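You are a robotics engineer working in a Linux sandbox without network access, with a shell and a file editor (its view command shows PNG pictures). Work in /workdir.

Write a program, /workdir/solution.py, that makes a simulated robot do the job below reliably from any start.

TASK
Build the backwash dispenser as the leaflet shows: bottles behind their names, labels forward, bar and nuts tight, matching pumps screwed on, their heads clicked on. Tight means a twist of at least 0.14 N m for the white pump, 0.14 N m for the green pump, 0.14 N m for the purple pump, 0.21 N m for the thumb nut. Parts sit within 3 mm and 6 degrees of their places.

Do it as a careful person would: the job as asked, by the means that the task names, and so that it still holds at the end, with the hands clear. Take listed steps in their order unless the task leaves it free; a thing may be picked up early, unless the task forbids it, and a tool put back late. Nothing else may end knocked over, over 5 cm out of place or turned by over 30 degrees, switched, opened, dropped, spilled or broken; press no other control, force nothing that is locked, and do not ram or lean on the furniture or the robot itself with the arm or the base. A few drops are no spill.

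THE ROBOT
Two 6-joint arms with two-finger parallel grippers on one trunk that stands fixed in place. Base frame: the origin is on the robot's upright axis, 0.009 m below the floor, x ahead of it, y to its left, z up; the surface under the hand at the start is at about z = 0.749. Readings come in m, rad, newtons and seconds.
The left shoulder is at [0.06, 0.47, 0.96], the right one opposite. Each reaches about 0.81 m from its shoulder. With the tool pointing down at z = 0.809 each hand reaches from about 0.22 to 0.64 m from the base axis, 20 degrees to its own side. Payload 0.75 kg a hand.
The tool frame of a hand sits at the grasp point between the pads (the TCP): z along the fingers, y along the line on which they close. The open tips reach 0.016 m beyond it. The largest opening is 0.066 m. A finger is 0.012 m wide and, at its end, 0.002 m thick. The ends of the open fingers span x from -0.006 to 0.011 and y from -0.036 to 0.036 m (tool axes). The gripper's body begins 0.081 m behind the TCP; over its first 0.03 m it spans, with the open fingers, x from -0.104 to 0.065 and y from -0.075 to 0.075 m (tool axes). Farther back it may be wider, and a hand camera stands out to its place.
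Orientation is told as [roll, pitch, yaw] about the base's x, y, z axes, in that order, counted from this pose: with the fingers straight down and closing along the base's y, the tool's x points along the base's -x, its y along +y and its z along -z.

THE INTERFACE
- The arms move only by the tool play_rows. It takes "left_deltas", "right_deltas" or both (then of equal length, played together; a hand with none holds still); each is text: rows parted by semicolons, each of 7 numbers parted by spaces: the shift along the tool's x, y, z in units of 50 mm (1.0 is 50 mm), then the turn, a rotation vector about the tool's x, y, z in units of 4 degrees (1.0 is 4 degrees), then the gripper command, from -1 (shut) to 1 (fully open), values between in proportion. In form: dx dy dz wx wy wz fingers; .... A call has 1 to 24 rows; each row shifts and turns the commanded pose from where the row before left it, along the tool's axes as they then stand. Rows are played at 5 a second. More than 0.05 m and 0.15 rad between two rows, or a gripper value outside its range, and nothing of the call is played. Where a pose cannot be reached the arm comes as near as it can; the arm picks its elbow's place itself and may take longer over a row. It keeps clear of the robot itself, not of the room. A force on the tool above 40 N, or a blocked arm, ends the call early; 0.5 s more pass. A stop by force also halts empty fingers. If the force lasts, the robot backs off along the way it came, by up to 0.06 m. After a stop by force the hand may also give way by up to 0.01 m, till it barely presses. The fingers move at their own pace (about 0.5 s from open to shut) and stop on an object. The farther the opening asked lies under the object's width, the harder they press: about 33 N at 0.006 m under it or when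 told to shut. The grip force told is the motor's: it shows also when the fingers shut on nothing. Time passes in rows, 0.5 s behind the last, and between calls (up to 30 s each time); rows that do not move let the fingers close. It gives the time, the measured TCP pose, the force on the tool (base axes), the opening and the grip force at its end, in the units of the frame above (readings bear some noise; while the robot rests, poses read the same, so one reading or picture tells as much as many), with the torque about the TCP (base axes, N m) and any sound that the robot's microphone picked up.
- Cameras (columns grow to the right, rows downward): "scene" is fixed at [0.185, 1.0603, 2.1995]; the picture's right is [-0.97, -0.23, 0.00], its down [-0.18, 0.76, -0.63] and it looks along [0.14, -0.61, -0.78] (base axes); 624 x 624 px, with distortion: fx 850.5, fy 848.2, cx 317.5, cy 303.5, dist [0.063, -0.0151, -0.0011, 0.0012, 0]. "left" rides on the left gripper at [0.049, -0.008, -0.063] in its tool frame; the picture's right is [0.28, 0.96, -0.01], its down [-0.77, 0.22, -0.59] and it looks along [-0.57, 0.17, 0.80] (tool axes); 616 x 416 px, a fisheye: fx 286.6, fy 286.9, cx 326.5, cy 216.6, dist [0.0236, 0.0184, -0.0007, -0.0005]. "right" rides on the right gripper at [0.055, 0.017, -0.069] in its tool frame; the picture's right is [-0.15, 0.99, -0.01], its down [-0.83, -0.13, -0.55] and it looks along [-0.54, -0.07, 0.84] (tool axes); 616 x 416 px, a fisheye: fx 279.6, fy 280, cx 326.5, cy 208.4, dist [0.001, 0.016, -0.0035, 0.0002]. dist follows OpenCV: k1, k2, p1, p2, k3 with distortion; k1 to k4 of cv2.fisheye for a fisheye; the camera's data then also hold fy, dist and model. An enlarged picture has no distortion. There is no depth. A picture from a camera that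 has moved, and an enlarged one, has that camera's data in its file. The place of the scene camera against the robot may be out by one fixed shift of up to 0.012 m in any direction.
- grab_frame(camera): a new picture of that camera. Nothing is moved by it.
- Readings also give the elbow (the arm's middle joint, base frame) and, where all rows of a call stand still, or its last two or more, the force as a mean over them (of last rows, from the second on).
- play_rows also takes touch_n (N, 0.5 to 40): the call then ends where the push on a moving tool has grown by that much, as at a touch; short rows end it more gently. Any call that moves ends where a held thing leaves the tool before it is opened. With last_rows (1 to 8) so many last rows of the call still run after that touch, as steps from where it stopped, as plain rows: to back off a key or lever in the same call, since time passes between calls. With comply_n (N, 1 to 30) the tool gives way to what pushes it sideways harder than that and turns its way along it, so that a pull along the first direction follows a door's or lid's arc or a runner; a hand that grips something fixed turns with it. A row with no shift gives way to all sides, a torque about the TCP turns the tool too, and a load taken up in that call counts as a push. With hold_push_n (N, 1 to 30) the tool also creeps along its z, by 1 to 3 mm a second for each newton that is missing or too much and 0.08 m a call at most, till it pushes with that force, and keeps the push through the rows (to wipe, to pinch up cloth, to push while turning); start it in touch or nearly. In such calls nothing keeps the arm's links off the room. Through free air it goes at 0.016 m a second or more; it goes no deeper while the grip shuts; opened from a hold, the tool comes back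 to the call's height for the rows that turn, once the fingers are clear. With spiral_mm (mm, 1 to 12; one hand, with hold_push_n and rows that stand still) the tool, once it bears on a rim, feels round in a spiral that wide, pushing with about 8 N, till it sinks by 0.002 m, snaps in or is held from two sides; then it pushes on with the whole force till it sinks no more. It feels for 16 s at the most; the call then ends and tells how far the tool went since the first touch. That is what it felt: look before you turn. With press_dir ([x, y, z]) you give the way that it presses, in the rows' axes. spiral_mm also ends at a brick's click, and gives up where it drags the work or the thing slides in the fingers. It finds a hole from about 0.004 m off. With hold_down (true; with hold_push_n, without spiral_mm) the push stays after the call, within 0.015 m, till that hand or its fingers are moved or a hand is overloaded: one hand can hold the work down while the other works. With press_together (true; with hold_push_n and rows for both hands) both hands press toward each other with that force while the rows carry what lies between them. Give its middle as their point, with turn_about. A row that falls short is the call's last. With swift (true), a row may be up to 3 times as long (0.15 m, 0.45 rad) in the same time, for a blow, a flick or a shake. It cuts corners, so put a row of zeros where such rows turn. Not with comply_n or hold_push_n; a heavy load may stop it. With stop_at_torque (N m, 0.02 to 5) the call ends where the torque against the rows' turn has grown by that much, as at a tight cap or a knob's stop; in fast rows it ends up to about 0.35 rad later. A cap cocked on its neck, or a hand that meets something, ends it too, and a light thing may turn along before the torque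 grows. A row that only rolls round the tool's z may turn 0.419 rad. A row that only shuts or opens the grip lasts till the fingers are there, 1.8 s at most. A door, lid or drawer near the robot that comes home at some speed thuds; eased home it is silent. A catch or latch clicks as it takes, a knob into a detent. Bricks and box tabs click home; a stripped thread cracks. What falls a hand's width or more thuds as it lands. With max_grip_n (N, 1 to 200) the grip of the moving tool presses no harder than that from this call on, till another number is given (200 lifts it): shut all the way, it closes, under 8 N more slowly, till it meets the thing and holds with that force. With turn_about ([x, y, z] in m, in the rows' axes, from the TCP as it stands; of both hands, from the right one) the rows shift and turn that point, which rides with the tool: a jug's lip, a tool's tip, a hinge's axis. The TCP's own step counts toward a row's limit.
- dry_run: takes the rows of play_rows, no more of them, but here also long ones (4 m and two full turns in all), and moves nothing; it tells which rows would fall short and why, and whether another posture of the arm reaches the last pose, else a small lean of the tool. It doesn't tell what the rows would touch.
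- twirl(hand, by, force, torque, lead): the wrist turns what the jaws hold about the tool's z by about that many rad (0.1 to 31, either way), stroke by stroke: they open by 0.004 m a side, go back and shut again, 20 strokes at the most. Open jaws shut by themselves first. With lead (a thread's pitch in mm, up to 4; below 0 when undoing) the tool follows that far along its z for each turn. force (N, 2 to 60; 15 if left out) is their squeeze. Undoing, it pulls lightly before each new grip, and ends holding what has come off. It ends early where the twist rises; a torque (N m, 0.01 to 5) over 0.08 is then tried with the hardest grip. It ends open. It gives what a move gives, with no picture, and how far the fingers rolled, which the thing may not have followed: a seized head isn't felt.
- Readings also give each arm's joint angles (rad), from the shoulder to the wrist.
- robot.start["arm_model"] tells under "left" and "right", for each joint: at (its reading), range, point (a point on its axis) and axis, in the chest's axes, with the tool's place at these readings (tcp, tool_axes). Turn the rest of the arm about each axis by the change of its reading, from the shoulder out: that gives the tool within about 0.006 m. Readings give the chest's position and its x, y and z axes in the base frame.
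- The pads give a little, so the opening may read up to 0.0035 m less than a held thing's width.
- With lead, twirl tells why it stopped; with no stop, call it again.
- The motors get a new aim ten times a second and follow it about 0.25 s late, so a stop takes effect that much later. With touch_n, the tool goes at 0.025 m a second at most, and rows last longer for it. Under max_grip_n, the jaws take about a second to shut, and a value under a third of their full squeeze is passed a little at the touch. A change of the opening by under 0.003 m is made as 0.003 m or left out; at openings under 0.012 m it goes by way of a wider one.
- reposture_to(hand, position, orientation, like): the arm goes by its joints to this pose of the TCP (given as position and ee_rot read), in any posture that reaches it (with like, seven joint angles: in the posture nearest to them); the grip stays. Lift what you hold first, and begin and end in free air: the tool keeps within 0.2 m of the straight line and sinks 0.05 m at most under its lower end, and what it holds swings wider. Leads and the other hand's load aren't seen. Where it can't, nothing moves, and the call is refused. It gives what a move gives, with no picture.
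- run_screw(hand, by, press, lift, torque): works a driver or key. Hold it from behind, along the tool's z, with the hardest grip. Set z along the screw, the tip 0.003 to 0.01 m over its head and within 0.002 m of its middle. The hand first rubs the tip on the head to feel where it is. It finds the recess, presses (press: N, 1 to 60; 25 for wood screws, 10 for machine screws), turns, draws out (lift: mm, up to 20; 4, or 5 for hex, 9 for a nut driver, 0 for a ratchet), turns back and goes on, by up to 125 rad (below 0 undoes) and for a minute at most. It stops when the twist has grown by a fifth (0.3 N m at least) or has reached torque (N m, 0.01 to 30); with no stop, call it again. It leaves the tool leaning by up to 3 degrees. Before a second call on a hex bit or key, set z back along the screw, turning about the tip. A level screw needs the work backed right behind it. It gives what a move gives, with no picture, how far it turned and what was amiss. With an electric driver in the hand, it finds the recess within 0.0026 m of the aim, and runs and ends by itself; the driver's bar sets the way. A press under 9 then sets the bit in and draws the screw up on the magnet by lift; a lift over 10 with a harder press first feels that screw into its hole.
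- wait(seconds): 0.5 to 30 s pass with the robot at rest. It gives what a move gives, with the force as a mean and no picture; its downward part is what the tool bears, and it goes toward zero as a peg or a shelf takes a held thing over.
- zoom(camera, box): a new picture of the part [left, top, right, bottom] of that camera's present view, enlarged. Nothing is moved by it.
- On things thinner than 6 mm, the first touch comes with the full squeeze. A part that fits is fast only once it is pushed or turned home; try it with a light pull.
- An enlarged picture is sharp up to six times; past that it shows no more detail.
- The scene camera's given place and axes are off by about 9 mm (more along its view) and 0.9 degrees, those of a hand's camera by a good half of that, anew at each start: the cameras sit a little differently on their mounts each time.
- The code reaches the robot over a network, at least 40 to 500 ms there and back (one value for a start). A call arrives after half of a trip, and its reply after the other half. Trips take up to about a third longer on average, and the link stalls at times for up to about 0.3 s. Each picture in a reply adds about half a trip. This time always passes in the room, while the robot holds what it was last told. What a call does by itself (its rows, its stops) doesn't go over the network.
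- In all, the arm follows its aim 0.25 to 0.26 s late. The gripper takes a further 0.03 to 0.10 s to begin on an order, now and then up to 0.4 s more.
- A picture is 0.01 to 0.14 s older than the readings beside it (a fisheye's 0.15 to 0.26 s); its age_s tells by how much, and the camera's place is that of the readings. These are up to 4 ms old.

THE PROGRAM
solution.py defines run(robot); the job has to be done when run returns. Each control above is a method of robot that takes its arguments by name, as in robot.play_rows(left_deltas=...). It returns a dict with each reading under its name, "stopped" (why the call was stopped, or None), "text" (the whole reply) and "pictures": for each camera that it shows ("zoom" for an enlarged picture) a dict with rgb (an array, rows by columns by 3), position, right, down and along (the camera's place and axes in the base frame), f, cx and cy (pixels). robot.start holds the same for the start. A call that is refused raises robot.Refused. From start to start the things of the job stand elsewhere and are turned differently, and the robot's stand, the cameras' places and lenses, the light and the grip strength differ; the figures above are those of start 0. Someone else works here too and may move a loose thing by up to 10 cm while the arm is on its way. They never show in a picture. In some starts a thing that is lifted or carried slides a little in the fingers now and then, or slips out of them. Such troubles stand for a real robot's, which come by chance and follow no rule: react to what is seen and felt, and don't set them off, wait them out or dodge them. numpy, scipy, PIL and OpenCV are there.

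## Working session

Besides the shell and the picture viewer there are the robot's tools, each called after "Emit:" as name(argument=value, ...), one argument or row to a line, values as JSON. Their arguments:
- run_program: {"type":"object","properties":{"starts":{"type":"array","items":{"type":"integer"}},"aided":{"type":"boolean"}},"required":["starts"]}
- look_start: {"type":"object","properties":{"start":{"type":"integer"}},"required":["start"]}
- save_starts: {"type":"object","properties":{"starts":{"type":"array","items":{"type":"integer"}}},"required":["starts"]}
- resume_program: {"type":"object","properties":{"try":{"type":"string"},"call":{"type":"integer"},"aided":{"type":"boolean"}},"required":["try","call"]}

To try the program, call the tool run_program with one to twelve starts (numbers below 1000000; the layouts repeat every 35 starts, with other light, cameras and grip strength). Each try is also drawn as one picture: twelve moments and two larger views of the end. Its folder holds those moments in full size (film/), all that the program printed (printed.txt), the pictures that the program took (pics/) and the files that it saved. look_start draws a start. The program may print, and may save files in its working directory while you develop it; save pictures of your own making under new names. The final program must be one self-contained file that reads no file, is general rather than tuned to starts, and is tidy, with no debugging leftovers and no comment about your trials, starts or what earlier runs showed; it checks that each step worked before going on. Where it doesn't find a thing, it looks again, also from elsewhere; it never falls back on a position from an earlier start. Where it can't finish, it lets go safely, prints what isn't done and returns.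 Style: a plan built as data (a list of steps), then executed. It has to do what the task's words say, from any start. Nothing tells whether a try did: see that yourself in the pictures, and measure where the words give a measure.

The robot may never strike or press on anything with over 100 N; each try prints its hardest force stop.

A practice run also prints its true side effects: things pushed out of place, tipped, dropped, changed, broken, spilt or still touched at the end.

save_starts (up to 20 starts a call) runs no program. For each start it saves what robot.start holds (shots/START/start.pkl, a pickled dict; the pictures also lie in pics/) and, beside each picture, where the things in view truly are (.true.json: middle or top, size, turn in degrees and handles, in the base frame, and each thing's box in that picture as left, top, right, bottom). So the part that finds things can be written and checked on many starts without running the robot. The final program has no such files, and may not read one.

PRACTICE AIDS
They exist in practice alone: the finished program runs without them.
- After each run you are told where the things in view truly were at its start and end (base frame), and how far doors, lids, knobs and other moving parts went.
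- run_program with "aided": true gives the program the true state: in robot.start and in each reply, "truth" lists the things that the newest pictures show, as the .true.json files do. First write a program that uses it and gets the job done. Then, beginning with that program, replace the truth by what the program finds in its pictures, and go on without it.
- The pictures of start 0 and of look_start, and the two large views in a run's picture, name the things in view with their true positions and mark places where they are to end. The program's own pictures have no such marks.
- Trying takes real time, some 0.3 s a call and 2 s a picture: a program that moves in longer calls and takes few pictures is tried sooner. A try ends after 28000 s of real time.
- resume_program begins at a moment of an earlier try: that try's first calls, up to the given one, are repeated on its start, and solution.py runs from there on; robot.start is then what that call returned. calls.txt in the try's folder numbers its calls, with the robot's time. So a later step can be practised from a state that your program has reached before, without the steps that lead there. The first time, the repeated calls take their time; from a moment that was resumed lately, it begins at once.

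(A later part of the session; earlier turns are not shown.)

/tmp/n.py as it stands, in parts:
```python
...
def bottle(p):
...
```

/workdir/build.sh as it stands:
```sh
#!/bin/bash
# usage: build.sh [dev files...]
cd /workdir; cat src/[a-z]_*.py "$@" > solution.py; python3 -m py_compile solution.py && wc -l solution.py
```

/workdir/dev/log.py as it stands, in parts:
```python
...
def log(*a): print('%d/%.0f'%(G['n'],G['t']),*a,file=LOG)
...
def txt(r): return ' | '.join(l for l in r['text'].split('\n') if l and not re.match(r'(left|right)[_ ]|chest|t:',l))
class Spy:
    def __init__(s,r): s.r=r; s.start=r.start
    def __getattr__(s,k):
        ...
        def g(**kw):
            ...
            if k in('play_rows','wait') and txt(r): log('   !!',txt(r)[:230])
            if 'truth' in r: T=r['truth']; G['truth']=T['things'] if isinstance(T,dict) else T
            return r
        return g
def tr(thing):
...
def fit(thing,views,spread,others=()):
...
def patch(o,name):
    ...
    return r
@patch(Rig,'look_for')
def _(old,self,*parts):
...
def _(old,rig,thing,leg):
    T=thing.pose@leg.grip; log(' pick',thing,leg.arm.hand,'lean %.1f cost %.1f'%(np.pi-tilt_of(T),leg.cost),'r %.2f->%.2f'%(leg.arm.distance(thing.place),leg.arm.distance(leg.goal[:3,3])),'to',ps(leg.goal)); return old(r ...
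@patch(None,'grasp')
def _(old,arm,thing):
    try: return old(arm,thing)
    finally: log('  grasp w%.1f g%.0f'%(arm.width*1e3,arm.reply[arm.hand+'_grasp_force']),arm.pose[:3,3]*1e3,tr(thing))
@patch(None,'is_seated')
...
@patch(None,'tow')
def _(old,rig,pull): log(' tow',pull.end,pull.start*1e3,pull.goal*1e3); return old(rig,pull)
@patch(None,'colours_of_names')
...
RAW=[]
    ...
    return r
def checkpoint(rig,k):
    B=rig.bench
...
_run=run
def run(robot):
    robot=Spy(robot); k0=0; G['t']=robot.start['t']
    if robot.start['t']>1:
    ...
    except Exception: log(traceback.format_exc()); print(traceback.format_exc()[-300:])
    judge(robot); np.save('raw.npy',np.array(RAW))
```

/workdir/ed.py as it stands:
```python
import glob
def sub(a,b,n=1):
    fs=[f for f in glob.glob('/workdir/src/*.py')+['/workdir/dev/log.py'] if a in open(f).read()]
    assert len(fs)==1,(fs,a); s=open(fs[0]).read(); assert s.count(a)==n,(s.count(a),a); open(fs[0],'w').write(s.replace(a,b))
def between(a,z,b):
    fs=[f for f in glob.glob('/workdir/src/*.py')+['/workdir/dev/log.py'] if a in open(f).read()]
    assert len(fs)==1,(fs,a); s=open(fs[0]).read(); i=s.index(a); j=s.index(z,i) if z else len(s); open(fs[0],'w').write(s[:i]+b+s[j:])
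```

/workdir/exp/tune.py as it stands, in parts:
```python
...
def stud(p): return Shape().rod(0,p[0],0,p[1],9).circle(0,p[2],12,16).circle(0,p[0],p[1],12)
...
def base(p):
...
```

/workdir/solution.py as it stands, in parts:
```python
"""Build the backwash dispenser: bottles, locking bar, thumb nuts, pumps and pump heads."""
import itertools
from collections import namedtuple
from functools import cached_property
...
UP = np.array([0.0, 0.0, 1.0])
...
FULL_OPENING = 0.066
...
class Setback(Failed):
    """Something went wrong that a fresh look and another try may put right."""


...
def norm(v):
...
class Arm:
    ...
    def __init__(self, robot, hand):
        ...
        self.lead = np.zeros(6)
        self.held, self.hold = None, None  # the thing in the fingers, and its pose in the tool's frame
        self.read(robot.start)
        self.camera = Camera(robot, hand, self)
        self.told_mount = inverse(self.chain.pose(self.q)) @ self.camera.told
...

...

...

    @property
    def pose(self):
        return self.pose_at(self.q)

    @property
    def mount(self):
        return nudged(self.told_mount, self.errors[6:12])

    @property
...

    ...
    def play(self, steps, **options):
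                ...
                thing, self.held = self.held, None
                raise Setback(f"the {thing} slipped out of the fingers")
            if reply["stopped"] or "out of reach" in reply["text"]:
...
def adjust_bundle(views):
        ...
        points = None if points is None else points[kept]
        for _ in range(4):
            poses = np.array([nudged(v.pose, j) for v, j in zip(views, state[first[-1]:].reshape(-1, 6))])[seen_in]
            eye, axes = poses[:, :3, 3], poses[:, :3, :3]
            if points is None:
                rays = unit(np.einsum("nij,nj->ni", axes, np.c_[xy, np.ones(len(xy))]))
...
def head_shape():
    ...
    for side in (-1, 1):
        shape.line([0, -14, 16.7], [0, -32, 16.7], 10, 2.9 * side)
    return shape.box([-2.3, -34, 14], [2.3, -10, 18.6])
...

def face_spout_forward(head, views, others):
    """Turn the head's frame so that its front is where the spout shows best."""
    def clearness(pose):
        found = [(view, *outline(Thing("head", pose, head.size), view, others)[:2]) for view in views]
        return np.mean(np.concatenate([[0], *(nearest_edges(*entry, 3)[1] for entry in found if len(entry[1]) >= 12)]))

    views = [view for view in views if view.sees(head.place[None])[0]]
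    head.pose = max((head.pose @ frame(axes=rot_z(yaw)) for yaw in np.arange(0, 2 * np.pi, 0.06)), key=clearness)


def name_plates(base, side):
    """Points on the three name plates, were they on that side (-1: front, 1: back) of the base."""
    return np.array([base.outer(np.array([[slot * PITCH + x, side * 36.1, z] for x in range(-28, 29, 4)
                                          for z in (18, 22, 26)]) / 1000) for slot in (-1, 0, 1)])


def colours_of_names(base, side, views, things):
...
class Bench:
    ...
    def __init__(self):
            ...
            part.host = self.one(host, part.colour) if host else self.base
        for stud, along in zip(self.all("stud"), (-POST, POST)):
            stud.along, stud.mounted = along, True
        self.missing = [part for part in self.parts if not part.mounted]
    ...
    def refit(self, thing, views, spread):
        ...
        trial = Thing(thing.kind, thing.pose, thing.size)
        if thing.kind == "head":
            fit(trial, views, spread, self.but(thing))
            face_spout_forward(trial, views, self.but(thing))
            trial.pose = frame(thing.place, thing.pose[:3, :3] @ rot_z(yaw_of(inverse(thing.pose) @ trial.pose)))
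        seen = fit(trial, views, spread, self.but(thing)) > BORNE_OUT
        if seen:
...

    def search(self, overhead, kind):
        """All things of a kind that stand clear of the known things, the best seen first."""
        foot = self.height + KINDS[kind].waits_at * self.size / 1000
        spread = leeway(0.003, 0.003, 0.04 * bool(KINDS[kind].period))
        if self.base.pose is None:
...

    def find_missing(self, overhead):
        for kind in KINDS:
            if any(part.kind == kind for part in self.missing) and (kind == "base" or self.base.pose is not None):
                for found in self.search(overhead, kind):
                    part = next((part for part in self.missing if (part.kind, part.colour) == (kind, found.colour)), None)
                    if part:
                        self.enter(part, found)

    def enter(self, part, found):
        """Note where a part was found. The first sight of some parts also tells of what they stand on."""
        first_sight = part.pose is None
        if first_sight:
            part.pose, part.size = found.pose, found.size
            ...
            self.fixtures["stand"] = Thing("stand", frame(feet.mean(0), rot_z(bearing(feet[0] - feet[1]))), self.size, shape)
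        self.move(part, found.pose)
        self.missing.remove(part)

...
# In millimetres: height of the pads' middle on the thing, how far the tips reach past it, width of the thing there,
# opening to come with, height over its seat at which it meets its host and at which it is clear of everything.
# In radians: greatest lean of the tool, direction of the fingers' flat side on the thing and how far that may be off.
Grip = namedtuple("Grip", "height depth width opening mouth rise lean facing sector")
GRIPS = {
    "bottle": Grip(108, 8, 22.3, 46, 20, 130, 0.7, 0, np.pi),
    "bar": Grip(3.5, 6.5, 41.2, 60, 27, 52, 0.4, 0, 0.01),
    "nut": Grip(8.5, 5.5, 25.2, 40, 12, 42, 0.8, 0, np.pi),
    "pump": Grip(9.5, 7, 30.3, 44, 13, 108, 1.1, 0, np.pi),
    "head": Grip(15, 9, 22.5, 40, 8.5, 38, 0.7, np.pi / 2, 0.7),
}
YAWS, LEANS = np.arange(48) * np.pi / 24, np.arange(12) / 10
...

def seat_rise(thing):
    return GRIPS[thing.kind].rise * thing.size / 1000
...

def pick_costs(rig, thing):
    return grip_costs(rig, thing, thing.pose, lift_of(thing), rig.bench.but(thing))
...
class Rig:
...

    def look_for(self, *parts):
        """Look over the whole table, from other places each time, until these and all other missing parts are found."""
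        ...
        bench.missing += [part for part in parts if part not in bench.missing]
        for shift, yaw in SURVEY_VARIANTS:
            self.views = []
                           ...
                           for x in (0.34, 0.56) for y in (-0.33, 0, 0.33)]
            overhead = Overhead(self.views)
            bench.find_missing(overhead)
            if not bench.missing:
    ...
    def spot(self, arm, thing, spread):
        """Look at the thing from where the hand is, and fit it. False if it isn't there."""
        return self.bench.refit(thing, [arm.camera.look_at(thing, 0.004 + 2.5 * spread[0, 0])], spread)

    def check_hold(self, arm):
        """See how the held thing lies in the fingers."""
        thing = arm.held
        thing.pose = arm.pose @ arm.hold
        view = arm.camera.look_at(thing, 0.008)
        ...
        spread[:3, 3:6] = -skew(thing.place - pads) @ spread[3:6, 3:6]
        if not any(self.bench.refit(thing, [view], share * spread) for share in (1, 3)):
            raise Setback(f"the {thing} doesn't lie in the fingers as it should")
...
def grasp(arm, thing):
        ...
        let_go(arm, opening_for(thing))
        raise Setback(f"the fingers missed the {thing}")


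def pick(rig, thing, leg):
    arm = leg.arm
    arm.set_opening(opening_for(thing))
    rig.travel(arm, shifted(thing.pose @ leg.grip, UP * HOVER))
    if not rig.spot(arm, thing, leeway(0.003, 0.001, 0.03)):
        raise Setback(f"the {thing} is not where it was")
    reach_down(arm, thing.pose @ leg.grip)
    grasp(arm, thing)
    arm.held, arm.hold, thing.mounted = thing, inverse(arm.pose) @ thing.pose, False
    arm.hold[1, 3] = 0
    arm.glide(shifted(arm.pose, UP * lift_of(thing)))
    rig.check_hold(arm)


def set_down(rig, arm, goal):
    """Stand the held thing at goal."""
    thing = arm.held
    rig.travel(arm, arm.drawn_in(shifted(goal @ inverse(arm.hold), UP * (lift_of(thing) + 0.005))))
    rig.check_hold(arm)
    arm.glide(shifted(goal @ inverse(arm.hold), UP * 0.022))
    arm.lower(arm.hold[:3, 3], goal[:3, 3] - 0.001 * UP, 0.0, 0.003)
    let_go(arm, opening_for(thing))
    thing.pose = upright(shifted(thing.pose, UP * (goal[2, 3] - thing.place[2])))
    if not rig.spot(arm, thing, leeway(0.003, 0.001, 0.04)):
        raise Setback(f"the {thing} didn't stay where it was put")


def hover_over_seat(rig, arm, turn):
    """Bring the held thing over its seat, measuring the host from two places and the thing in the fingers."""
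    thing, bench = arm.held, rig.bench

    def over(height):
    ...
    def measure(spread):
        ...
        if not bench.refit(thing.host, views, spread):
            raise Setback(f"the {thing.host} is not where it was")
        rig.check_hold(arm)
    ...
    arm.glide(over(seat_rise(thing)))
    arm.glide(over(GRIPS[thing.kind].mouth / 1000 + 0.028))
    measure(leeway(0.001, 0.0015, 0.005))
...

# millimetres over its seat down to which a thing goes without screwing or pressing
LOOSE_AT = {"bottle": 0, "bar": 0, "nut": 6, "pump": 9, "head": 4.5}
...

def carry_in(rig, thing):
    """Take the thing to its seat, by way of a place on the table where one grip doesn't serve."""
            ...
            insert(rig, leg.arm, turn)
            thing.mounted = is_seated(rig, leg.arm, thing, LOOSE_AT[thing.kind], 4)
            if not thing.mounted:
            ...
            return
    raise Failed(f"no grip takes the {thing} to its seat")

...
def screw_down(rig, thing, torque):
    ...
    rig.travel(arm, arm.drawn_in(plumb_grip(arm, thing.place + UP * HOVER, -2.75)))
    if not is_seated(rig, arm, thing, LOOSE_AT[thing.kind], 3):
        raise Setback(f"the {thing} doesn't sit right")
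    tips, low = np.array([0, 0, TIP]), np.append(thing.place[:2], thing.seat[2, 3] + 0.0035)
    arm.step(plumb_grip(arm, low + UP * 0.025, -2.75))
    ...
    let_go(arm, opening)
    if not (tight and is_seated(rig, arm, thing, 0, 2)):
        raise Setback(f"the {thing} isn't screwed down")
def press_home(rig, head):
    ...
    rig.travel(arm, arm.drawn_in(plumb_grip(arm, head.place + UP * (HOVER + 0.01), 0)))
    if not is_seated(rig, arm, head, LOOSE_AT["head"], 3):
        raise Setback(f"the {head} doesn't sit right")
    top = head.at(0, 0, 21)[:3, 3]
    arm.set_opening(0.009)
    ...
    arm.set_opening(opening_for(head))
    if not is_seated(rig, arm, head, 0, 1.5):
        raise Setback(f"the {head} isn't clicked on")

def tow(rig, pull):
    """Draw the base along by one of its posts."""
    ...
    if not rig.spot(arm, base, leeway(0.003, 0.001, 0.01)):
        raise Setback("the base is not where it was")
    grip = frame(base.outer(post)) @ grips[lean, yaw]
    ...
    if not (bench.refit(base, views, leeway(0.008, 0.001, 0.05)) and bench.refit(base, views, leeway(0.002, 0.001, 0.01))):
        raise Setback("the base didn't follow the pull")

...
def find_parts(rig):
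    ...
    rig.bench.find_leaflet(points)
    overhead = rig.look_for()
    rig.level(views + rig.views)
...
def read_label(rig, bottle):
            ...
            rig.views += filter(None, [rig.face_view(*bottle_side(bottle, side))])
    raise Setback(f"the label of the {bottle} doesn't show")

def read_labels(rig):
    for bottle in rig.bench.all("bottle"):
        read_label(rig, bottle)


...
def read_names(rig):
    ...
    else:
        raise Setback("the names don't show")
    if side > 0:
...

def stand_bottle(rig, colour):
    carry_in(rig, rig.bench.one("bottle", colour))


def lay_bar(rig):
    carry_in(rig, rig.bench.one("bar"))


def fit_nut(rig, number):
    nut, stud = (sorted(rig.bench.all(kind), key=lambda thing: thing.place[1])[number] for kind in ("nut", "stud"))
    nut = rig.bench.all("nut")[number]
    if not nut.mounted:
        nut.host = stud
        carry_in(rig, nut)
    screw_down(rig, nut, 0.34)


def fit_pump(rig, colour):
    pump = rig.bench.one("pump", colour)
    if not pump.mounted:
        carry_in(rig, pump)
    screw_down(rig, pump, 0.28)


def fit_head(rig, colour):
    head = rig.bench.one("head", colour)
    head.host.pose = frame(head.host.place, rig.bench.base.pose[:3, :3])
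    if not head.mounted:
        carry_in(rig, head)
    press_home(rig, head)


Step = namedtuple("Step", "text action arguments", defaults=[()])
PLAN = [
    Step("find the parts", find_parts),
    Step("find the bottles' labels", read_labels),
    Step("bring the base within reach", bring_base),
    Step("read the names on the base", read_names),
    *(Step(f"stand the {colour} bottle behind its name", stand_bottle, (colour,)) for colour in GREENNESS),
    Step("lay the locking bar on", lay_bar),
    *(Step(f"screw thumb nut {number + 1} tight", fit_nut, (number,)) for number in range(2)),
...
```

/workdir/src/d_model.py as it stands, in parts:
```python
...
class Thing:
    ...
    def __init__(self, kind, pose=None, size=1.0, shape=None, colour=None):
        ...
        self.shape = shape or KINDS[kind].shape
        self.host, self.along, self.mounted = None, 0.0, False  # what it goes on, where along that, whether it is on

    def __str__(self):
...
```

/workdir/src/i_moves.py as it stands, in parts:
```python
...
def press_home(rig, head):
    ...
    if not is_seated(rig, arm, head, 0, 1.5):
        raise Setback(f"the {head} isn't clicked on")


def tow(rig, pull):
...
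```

View /tmp/m.jpg

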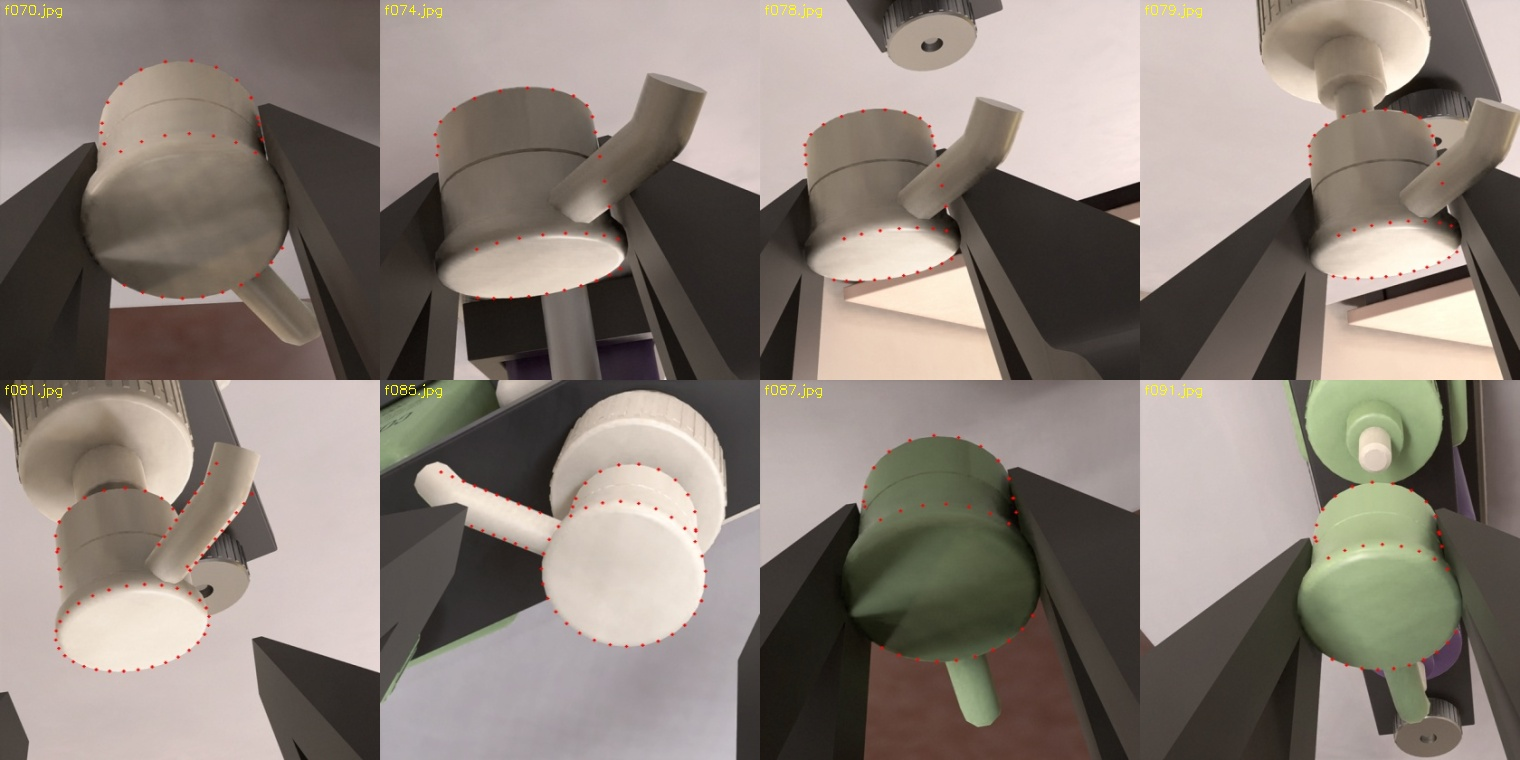

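```bash
cd /workdir && cat > /tmp/e.py <<'EOF'
from ed import *
sub('''[0, -32, 16.7], 10, 2.9 * side)''','''[0, -28, 16.7], 10, 2.9 * side)''')
between('''def face_spout_forward''','''def name_plates''','''def face_spout_forward(head, views, others):
    """Turn the head's frame so that its front is where the spout shows best."""
    def clearness(pose):
        total = 0.0
        for view in views:
            pixels, normals, _ = outline(Thing("head", pose, head.size), view, others)
            if len(pixels) >= 12:
                reach = 2 + int(0.0005 * view.f / norm(view.eye - head.place))
                total += np.sum(nearest_edges(view, pixels, normals, reach)[1] - 0.3)
        return total

    views = [view for view in views if view.sees(head.outer(head.shape.points)).any()]
    head.pose = max((head.pose @ frame(axes=rot_z(yaw)) for yaw in np.arange(0, 2 * np.pi, 0.06)), key=clearness)


''')
between('''        if thing.kind == "head":
            fit(trial''','''        seen = fit(trial''','')
between('''        return self.bench.refit(thing, [arm.camera.look_at(thing, 0.004''','''    def check_hold''','''        views = [arm.camera.look_at(thing, 0.004 + 2.5 * spread[0, 0])]
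        if thing.kind == "head" and self.bench.refit(thing, views, spread):
            face_spout_forward(thing, views, self.bench.but(thing))
            spread = spread * [0.3, 0.3, 0.3, 1, 1, 1, 1]
        return self.bench.refit(thing, views, spread)

''')
sub('''    """Something went wrong that a fresh look and another try may put right."""
''','''    """Something went wrong that another try may put right, once the lost things have been found again."""

    def __init__(self, text, *lost):
        super().__init__(text)
        self.lost = lost
''')
sub('''slipped out of the fingers")''','''slipped out of the fingers", thing)''')
sub('''        self.held, self.hold = None, None  # the thing in the fingers, and its pose in the tool's frame
''','''        self.held, self.hold = None, None  # the thing in the fingers, and its pose in the tool's frame
        self.taken_from = None
''')
sub('''    @property
    def seat(self):
        return self.host.at(self.along, 0, KINDS[self.kind].sits_at)
''','''    @property
    def seat(self):
        return self.host.at(self.along, 0, KINDS[self.kind].sits_at)

    @property
    def is_over_seat(self):
        return self.host is not None and norm(gap(self.seat, self.pose)[:2]) < 0.025
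''')
# search / enter
between('''    def search(self, overhead, kind):''','''        spread = leeway(0.003, 0.003, 0.04 *''','''    def search(self, overhead, kind, waits_at):
        """All things of a kind that stand at that height, clear of the known things, the best seen first."""
        foot = self.height + waits_at * self.size / 1000
''')
between('''    def find_missing(self''','''    def enter(''','''    def find_missing(self, overhead):
        for kind, waits_at in [(kind, KINDS[kind].waits_at) for kind in KINDS] + [("bar", 0)]:
            if any(part.kind == kind for part in self.missing) and (kind == "base" or self.base not in self.missing):
                for found in self.search(overhead, kind, waits_at):
                    part = next((part for part in self.missing if (part.kind, part.colour) == (kind, found.colour)), None)
                    if part:
                        self.enter(part, found)

    def lose(self, *parts):
        self.missing += [part for part in parts if part not in self.missing]

''')
sub('''        self.move(part, found.pose)
        self.missing.remove(part)''','''        if part is self.base and part.pose[:, 0] @ found.pose[:, 0] < 0:
            found.pose = found.pose @ frame(axes=rot_z(np.pi))
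        self.move(part, found.pose)
        self.missing.remove(part)''')
between('''    def look_for(self''','''        for shift, yaw in SURVEY''','''    def survey(self):
        """Look over the whole table, from other places each time, until all parts are found."""
        bench = self.bench
''')
sub('''            overhead = Overhead(self.views)
''','''            bench.lose(*(part for part in bench.parts if part in bench.things and not part.mounted
                         and not bench.refit(part, self.views, leeway(0.002, 0.001, 0.01))))
            overhead = Overhead(self.views)
''')
sub('overhead = rig.look_for()','overhead = rig.survey()')
sub('''@patch(Rig,'look_for')''','''@patch(Rig,'survey')''')
sub('''Grip = namedtuple("Grip", "height depth width opening mouth rise lean facing sector")
GRIPS = {
    "bottle": Grip(108, 8, 22.3, 46, 20, 130, 0.7, 0, np.pi),
    "bar": Grip(3.5, 6.5, 41.2, 60, 27, 52, 0.4, 0, 0.01),
    "nut": Grip(8.5, 5.5, 25.2, 40, 12, 42, 0.8, 0, np.pi),
    "pump": Grip(9.5, 7, 30.3, 44, 13, 108, 1.1, 0, np.pi),
    "head": Grip(15, 9, 22.5, 40, 8.5, 38, 0.7, np.pi / 2, 0.7),
}''','''Grip = namedtuple("Grip", "height depth width opening lean facing sector")
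GRIPS = {
    "bottle": Grip(108, 8, 22.3, 46, 0.7, 0, np.pi),
    "bar": Grip(3.5, 6.5, 41.2, 60, 0.4, 0, 0.01),
    "nut": Grip(8.5, 5.5, 25.2, 40, 0.8, 0, np.pi),
    "pump": Grip(9.5, 7, 30.3, 44, 1.1, 0, np.pi),
    "head": Grip(15, 9, 22.5, 40, 0.7, np.pi / 2, 0.7),
}
# Millimetres over its seat at which a thing is clear of everything, meets its host, has surely gone in,
# and comes to rest without screwing or pressing.
Descent = namedtuple("Descent", "clear mouth caught loose")
DESCENTS = {
    "bottle": Descent(130, 20, 10, 0),
    "bar": Descent(52, 27, 7, 0),
    "nut": Descent(42, 12, 9.8, 6.5),
    "pump": Descent(108, 13, 10.8, 7.5),
    "head": Descent(38, 9, 7.8, 5),
}''')
sub('''# opening to come with, height over its seat at which it meets its host and at which it is clear of everything.
# In radians: greatest lean of the tool, direction of the fingers' flat side on the thing and how far that may be off.''','''# opening to come with. In radians: greatest lean of the tool, direction of the fingers' flat side on the thing and
# how far that may be off.''')
between('''def seat_rise(thing):''','''def pick_costs''','''def descent_of(thing):
    return Descent(*np.array(DESCENTS[thing.kind]) * thing.size / 1000)


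def seat_rise(thing):
    return descent_of(thing).clear


def lift_of(thing):
    """How far the thing has to rise straight up from where it is."""
    if thing.is_over_seat:
        return max(seat_rise(thing) - gap(thing.seat, thing.pose)[2], HOVER)
    return 0.1 * thing.size if thing.kind == "pump" else HOVER


''')
sub('''missed the {thing}")''','''missed the {thing}", thing)''')
between('''def pick(rig, thing, leg):''','''def hover_over_seat''','''def pick(rig, thing, leg):
    arm = leg.arm
    arm.set_opening(opening_for(thing))
    rig.travel(arm, shifted(thing.pose @ leg.grip, UP * HOVER))
    if not rig.spot(arm, thing, leeway(0.003, 0.001, 0.03)):
        raise Setback(f"the {thing} is not where it was", thing)
    if reach_down(arm, thing.pose @ leg.grip) > 0.004:
        let_go(arm, opening_for(thing))
        raise Setback(f"the fingers don't get round the {thing}", thing)
    grasp(arm, thing)
    arm.held, arm.hold, arm.taken_from, thing.mounted = thing, inverse(arm.pose) @ thing.pose, thing.pose, False
    arm.hold[1, 3] = 0
    arm.glide(shifted(arm.pose, UP * lift_of(thing)))
    rig.check_hold(arm)


def set_down(rig, arm, goal):
    """Stand the held thing at goal."""
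    thing = arm.held
    thing.pose = goal
    rig.travel(arm, arm.drawn_in(shifted(goal @ inverse(arm.hold), UP * (lift_of(thing) + 0.005))))
    rig.see_hold(arm)
    arm.glide(shifted(goal @ inverse(arm.hold), UP * 0.022))
    arm.lower(arm.hold[:3, 3], goal[:3, 3] - 0.001 * UP, 0.0, 0.003)
    let_go(arm, opening_for(thing))
    thing.pose = upright(shifted(thing.pose, UP * (goal[2, 3] - thing.place[2])))
    if not rig.spot(arm, thing, leeway(0.003, 0.001, 0.04)):
        raise Setback(f"the {thing} didn't stay where it was put", thing)


''')
sub('''raise Setback(f"the {thing.host} is not where it was")''','''raise Setback(f"the {thing.host} is not where it was", bench.base)''')
sub('''over(GRIPS[thing.kind].mouth / 1000 + 0.028)''','''over(descent_of(thing).mouth + 0.028)''')
between('''# millimetres over its seat down to which''','''TRIES =''','')
between('''    thing = arm.held
    mouth, loose =''','''def carry_in''','''    thing, (_, mouth, caught, loose) = arm.held, descent_of(arm.held)
    aim = loose - 0.001
    hover_over_seat(rig, arm, turn)
    for offset in TRIES:
        seat = shifted(thing.seat @ turn, upright(arm.pose)[:3, :2] @ offset / 1000)
        arm.step(shifted(seat @ inverse(arm.hold), UP * (mouth + 0.017)))
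        if aim + arm.lower(arm.hold[:3, 3], seat[:3, 3] + UP * aim, mouth - aim, 0.0005) < caught:
            return let_go(arm, opening_for(thing))
        arm.glide(shifted(arm.pose, UP * 0.025))
        rig.check_hold(arm)
    raise Setback(f"the {thing} won't go in", rig.bench.base)


def is_seated(rig, arm, thing, height):
    """Look whether the thing sits squarely in its seat, at most that high over it."""
    if thing.host.kind != "stud":
        rig.spot(arm, thing.host, leeway(0.001, 0.0005, 0.003))
    if not rig.spot(arm, thing, leeway(0.0012, 0.003, 0.03, 0.02)):
        return False
    off = seat_offset(thing)
    return norm(off[:2]) < 0.003 and off[2] < height and norm(off[3:5]) < (0.2 if thing.kind == "head" else 0.06)


def check_caught(rig, arm, thing):
    thing.mounted = is_seated(rig, arm, thing, descent_of(thing).loose + 0.004)
    if not thing.mounted:
        raise Setback(f"the {thing} doesn't sit right", thing)


''')
between('''            thing.mounted = is_seated(rig, leg.arm''','''    raise Failed(f"no grip takes''','''            return check_caught(rig, leg.arm, thing)
''')
sub('''    if not is_seated(rig, arm, thing, LOOSE_AT[thing.kind], 3):
        raise Setback(f"the {thing} doesn't sit right")
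''','''    check_caught(rig, arm, thing)
''')
sub('''    if not is_seated(rig, arm, head, LOOSE_AT["head"], 3):
        raise Setback(f"the {head} doesn't sit right")
''','''    check_caught(rig, arm, head)
''')
sub('is_seated(rig, arm, thing, 0, 2)','is_seated(rig, arm, thing, 0.0028)')
sub('is_seated(rig, arm, head, 0, 1.5)','is_seated(rig, arm, head, 0.0015)')
sub('''    """See how the held thing lies in the fingers."""''','''    """See how the held thing lies in the fingers. False if it can't be made out."""''')
sub('def check_hold(self, arm):','def see_hold(self, arm):')
between('''        if not any(self.bench.refit(thing, [view], share''',None,'''        seen = any(self.bench.refit(thing, [view], share * spread) for share in (1, 3, 6))
        arm.hold = inverse(arm.pose) @ thing.pose
        return seen

    def check_hold(self, arm):
        if not self.see_hold(arm):
            raise Setback(f"the {arm.held} doesn't lie in the fingers as it should")
''')
sub('''raise Setback("the base is not where it was")''','''raise Setback("the base is not where it was", base)''')
sub('''follow the pull")''','''follow the pull", base)''')
sub('''doesn't show")''','''doesn't show", bottle)''')
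sub('''the names don't show")''','''the names don't show", base)''')
sub('''def tow(rig, pull):''','''def aim_spout(rig, head):
    """Turn the head on its stem until its spout points forward."""
    arm = rig.nearest_arm(head.place)
    for _ in range(4):
        if abs(seat_offset(head)[5]) < 0.045:
            return
        top = head.at(0, 0, 9)[:3, 3]
        grip = plumb_grip(arm, top, wrap(arm.outward(top) - yaw_of(head.pose) - np.pi / 2, np.pi))
        rig.travel(arm, shifted(grip, UP * HOVER))
        check_caught(rig, arm, head)
        reach_down(arm, grip)
        grasp(arm, head)
        goal = yaw_of(arm.pose) - seat_offset(head)[5]
        for _ in range(8):
            if abs(left := wrap(yaw_of(arm.pose) - goal)) > 0.01:
                roll(arm, left)
        let_go(arm, opening_for(head))
        head.pose = frame(head.place, head.seat[:3, :3])
        check_caught(rig, arm, head)
    raise Setback(f"the {head} won't point forward")


def tow(rig, pull):''')
between('''def stand_bottle(''','''Step = namedtuple''','''def stand_bottle(rig, colour):
    carry_in(rig, rig.bench.one("bottle", colour))


def lay_bar(rig):
    carry_in(rig, rig.bench.one("bar"))


def fit_nut(rig, number):
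    nut = rig.bench.all("nut")[number]
    carry_in(rig, nut)
    screw_down(rig, nut, 0.34)


def fit_pump(rig, colour):
    pump = rig.bench.one("pump", colour)
    carry_in(rig, pump)
    screw_down(rig, pump, 0.28)


def fit_head(rig, colour):
    head = rig.bench.one("head", colour)
    head.host.pose = frame(head.host.place, rig.bench.base.pose[:3, :3])
    carry_in(rig, head)
    press_home(rig, head)
    aim_spout(rig, head)


def find_at_seat(rig, thing):
    """Look whether a lost thing sits in or on its seat."""
    arm, descent = rig.nearest_arm(thing.place), descent_of(thing)
    top = thing.seat[:3, 3] + UP * (descent.mouth + GRIPS[thing.kind].height * thing.size / 1000)
    arm.set_opening(FULL_OPENING)
    rig.travel(arm, arm.drawn_in(plumb_grip(arm, top + UP * 0.045, 0)))
    views, found = [arm.camera.look_at(Thing(thing.kind, thing.seat, thing.size), 0.03)], []
    for height in np.arange(0, descent.mouth + 0.005, 0.005):
        trial = Thing(thing.kind, frame(thing.seat[:3, 3] + UP * height, upright(thing.pose)[:3, :3]), thing.size)
        found.append((fit(trial, views, leeway(0.003, 0.002, 0.05, 0.05), rig.bench.things), trial))
    support, trial = max(found, key=lambda entry: entry[0])
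    if support > 1.2 * BORNE_OUT:
        rig.bench.enter(thing, trial)
        thing.mounted = is_seated(rig, arm, thing, descent.loose + 0.003)


def recover(rig):
    """Empty the hands, and find what is lost."""
    bench = rig.bench
    for arm in rig.arms:
        if arm.held:
            set_down(rig, arm, arm.taken_from)
        elif arm.fingers == -1:
            let_go(arm, max(arm.width + 0.014, 0.03))
    lost = list(bench.missing)
    for thing in lost:
        if thing.pose is not None and thing.is_over_seat:
            find_at_seat(rig, thing)
    if bench.missing and bench.base.pose is not None:
        rig.survey()
        read_labels(rig)


''')
sub('''    for bottle in rig.bench.all("bottle"):
        read_label(rig, bottle)''','''    for bottle in rig.bench.all("bottle"):
        if not bottle.mounted and not bottle.is_over_seat:
            read_label(rig, bottle)''')
sub('''    for _ in range(4):
        leg = direct_leg(rig, thing, thing.seat)''','''    for _ in range(4):
        if thing.mounted:
            return
        leg = direct_leg(rig, thing, thing.seat)''')
sub('''            return check_caught(rig, leg.arm, thing)
''','''            check_caught(rig, leg.arm, thing)
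''')
sub('''        for stud, along in zip(self.all("stud"), (-POST, POST)):
            stud.along, stud.mounted = along, True''','''        for stud, nut, along in zip(self.all("stud"), self.all("nut"), (-POST, POST)):
            stud.along, stud.mounted, nut.host = along, True, stud''')
sub('''    def lose(self, *parts):
        self.missing += [part for part in parts if part not in self.missing]
''','''    def lose(self, *parts):
        for part in parts:
            part.mounted = False
        self.missing += [part for part in parts if part not in self.missing]
''')
between('''def run(robot):
    rig = Rig(robot)''',None,'''def carry_out(rig, step):
    """Do the step. After a setback, put things in order and try again."""
    for _ in range(6):
        try:
            recover(rig)
            return step.action(rig, *step.arguments)
        except Setback as setback:
            print(f"While trying to {step.text}: {setback}.")
            rig.bench.lose(*setback.lost)
    raise Failed("too many tries went wrong")


def withdraw(rig, arm):
    """Put down what the hand holds, and take it out of the way."""
    if arm.held:
        with contextlib.suppress(Failed):
            set_down(rig, arm, arm.taken_from)
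    with contextlib.suppress(Failed):
        if arm.fingers == -1:
            let_go(arm, max(arm.width + 0.014, 0.03))
        rig.park(arm)


def run(robot):
    rig = Rig(robot)
    for number, step in enumerate(PLAN):
        try:
            carry_out(rig, step)
        except (Failed, robot.Refused) as trouble:
            print(f"Stopped: {trouble}. Not done: " + "; ".join(step.text for step in PLAN[number:]))
            break
    for arm in sorted(rig.arms, key=lambda arm: arm.fingers):
        withdraw(rig, arm)
''')
sub('import itertools\n','import contextlib\nimport itertools\n')
# logging of things that move by themselves
sub('''G['truth']=T['things'] if isinstance(T,dict) else T
''','''G['truth']=T['things'] if isinstance(T,dict) else T
            if 'truth' in r and k=='zoom': watch()
''')
sub('''class Spy:''','''LAST={}; TRAIL=[]
def watch():
    TRAIL.append((G['n'],G['truth']))
    for t in G['truth']:
        n=t['name']; c=np.array(t['centre'])
        if n=='thumb nut':
            L=LAST.setdefault(n,[])
            if not any(norm(c-x)<.005 for x in L):
                if len(L)>=2 and G.get('busy')!='nut': log('   MOVED nut',c*1e3,t['tilt'])
                L.append(c)
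            continue
        b=G.get('busy','?').split()
        if n in LAST and norm(c-LAST[n][0])>.005 and not(b[0] in n and n.endswith(b[-1])): log('   MOVED',n,(c-LAST[n][0])*1e3,'yaw',t['yaw']-LAST[n][1],'tilt',t['tilt'],'since',LAST[n][2])
        LAST[n]=c,t['yaw'],G['n']
class Spy:''')
sub('''    try: return old(arm,thing)
    finally: log('  grasp''','''    G['busy']=str(thing)
    try: return old(arm,thing)
    finally: log('  grasp''')
sub('''def _(old,rig,pull): log(''','''def _(old,rig,pull): G['busy']='base'; log(''')
sub('''    T=thing.pose@leg.grip; log(''','''    G['busy']='?'; T=thing.pose@leg.grip; log(''')
sub('''np.save('raw.npy',np.array(RAW))''','''np.save('raw.npy',np.array(RAW)); pickle.dump(TRAIL,open('trail.pkl','wb'))''')
sub('''def checkpoint(rig,k):''','''@patch(None,'recover')
def _(old,rig):
    try: return old(rig)
    except Exception as e: log('EXC in recover',type(e).__name__,e); raise
def checkpoint(rig,k):''')
EOF
PYTHONPATH=. python3 /tmp/e.py; grep -n "LOOSE_AT\|\.mouth\|\.rise\|look_for" src/*.py; ./build.sh dev/log.py; python3 -m pyflakes solution.py 2>&1 | head; ls runs/036_start45/pics | wc -l; du -sh runs; df -h /workdir | tail -1; cd runs/036_start45; python3 ../../mont.py /tmp/m.jpg 3 400 f034.jpg f046.jpg f035.jpg
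```

```text
src/i_moves.py:81:    arm.glide(over(descent_of(thing).mouth + 0.028))
src/j_job.py:95:    top = thing.seat[:3, 3] + UP * (descent.mouth + GRIPS[thing.kind].height * thing.size / 1000)
src/j_job.py:99:    for height in np.arange(0, descent.mouth + 0.005, 0.005):
2296 solution.py
python3.13: No module named pyflakes
226
1.4G	runs
/dev/vda        252G  3.0G   79G   4% /
```

View /tmp/m.jpg

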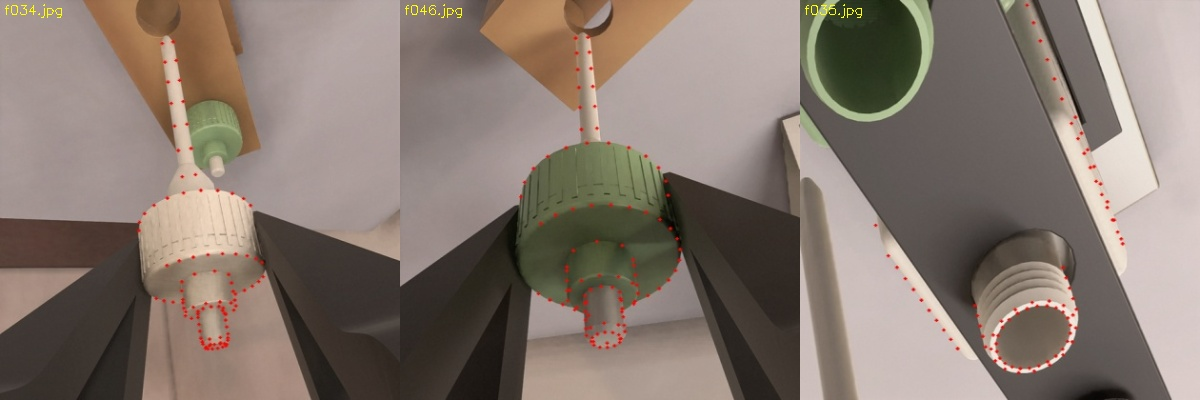

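```bash
cd /workdir && cat > /tmp/e.py <<'EOF'
from ed import *
sub('''        self.host, self.along, self.mounted = None, 0.0, False  # what it goes on, where along that, whether it is on
''','''        self.host, self.along = None, 0.0  # what it goes on, and where along that
        self.mounted, self.engaged = False, False  # whether it is on, and whether its thread or catch may have taken
''')
sub('''        for part in parts:
            part.mounted = False
        self.missing += [part for part in parts if part not in self.missing]
''','''        for part in parts:
            if not part.engaged and part not in self.missing:
                part.mounted = False
                self.missing.append(part)
''')
sub('''    thing.mounted = is_seated(rig, arm, thing, descent_of(thing).loose + 0.004)
''','''    thing.mounted = is_seated(rig, arm, thing, descent_of(thing).loose + 0.004) or thing.engaged
''')
sub('''        grasp(arm, thing)
        tight =''','''        grasp(arm, thing)
        thing.engaged = True
        tight =''')
sub('''        raise Setback(f"the {head} isn't clicked on")
''','''        raise Setback(f"the {head} isn't clicked on")
    head.engaged = True
''')
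EOF
PYTHONPATH=. python3 /tmp/e.py; ./build.sh dev/log.py; cat > sumlog.py <<'EOF'
import sys,glob,re,numpy as np
for d in sorted(glob.glob('/workdir/runs/%s_start*'%sys.argv[1]),key=lambda d:int(d.split('start')[-1])):
    L=[re.sub(' +',' ',l.rstrip()) for l in open(d+'/log.txt')]
    J=[l for l in L if ' J ' in l]; bad=[]
    for l in J:
        n=l.split(' J ')[1].split(' [')[0]; v=np.array(l.split('[')[1].split(']')[0].split(),float); y,t=map(float,l.split(']')[1].split()); k=n.split()[-1]
        x=min(abs(abs(v[0])-a) for a in ((138,) if k=='nut' else (0,) if k=='bar' else (0,75)))
        yy=abs((y+90)%180-90) if k=='bar' else abs(y) if k in('bottle','head') else 0
        if x>2 or abs(v[1]+(11.2 if k=='head' else 0))>2 or abs(v[2])>1.7 or yy>3 or t>3: bad.append('%s %s y%d t%d'%(k,v,y,t))
    steps=[l for l in L if 'STEP' in l]
    print('==',d.split('start')[-1],L[-1].split()[0],steps[-1].split('STEP')[1][:40] if steps else '','J%d'%len(J),'BAD %d %s'%(len(bad),bad[:1] if len(bad)>3 else bad) if bad else 'ok')
    for l in L:
        if re.search(sys.argv[2] if len(sys.argv)>2 else 'EXC|MOVED|Error|!! (?!stopped in row \d+ \(\w+ hand\): the torque|heard: snap)',l): print('   ',l[:150])
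EOF
```

```text
2300 solution.py
```

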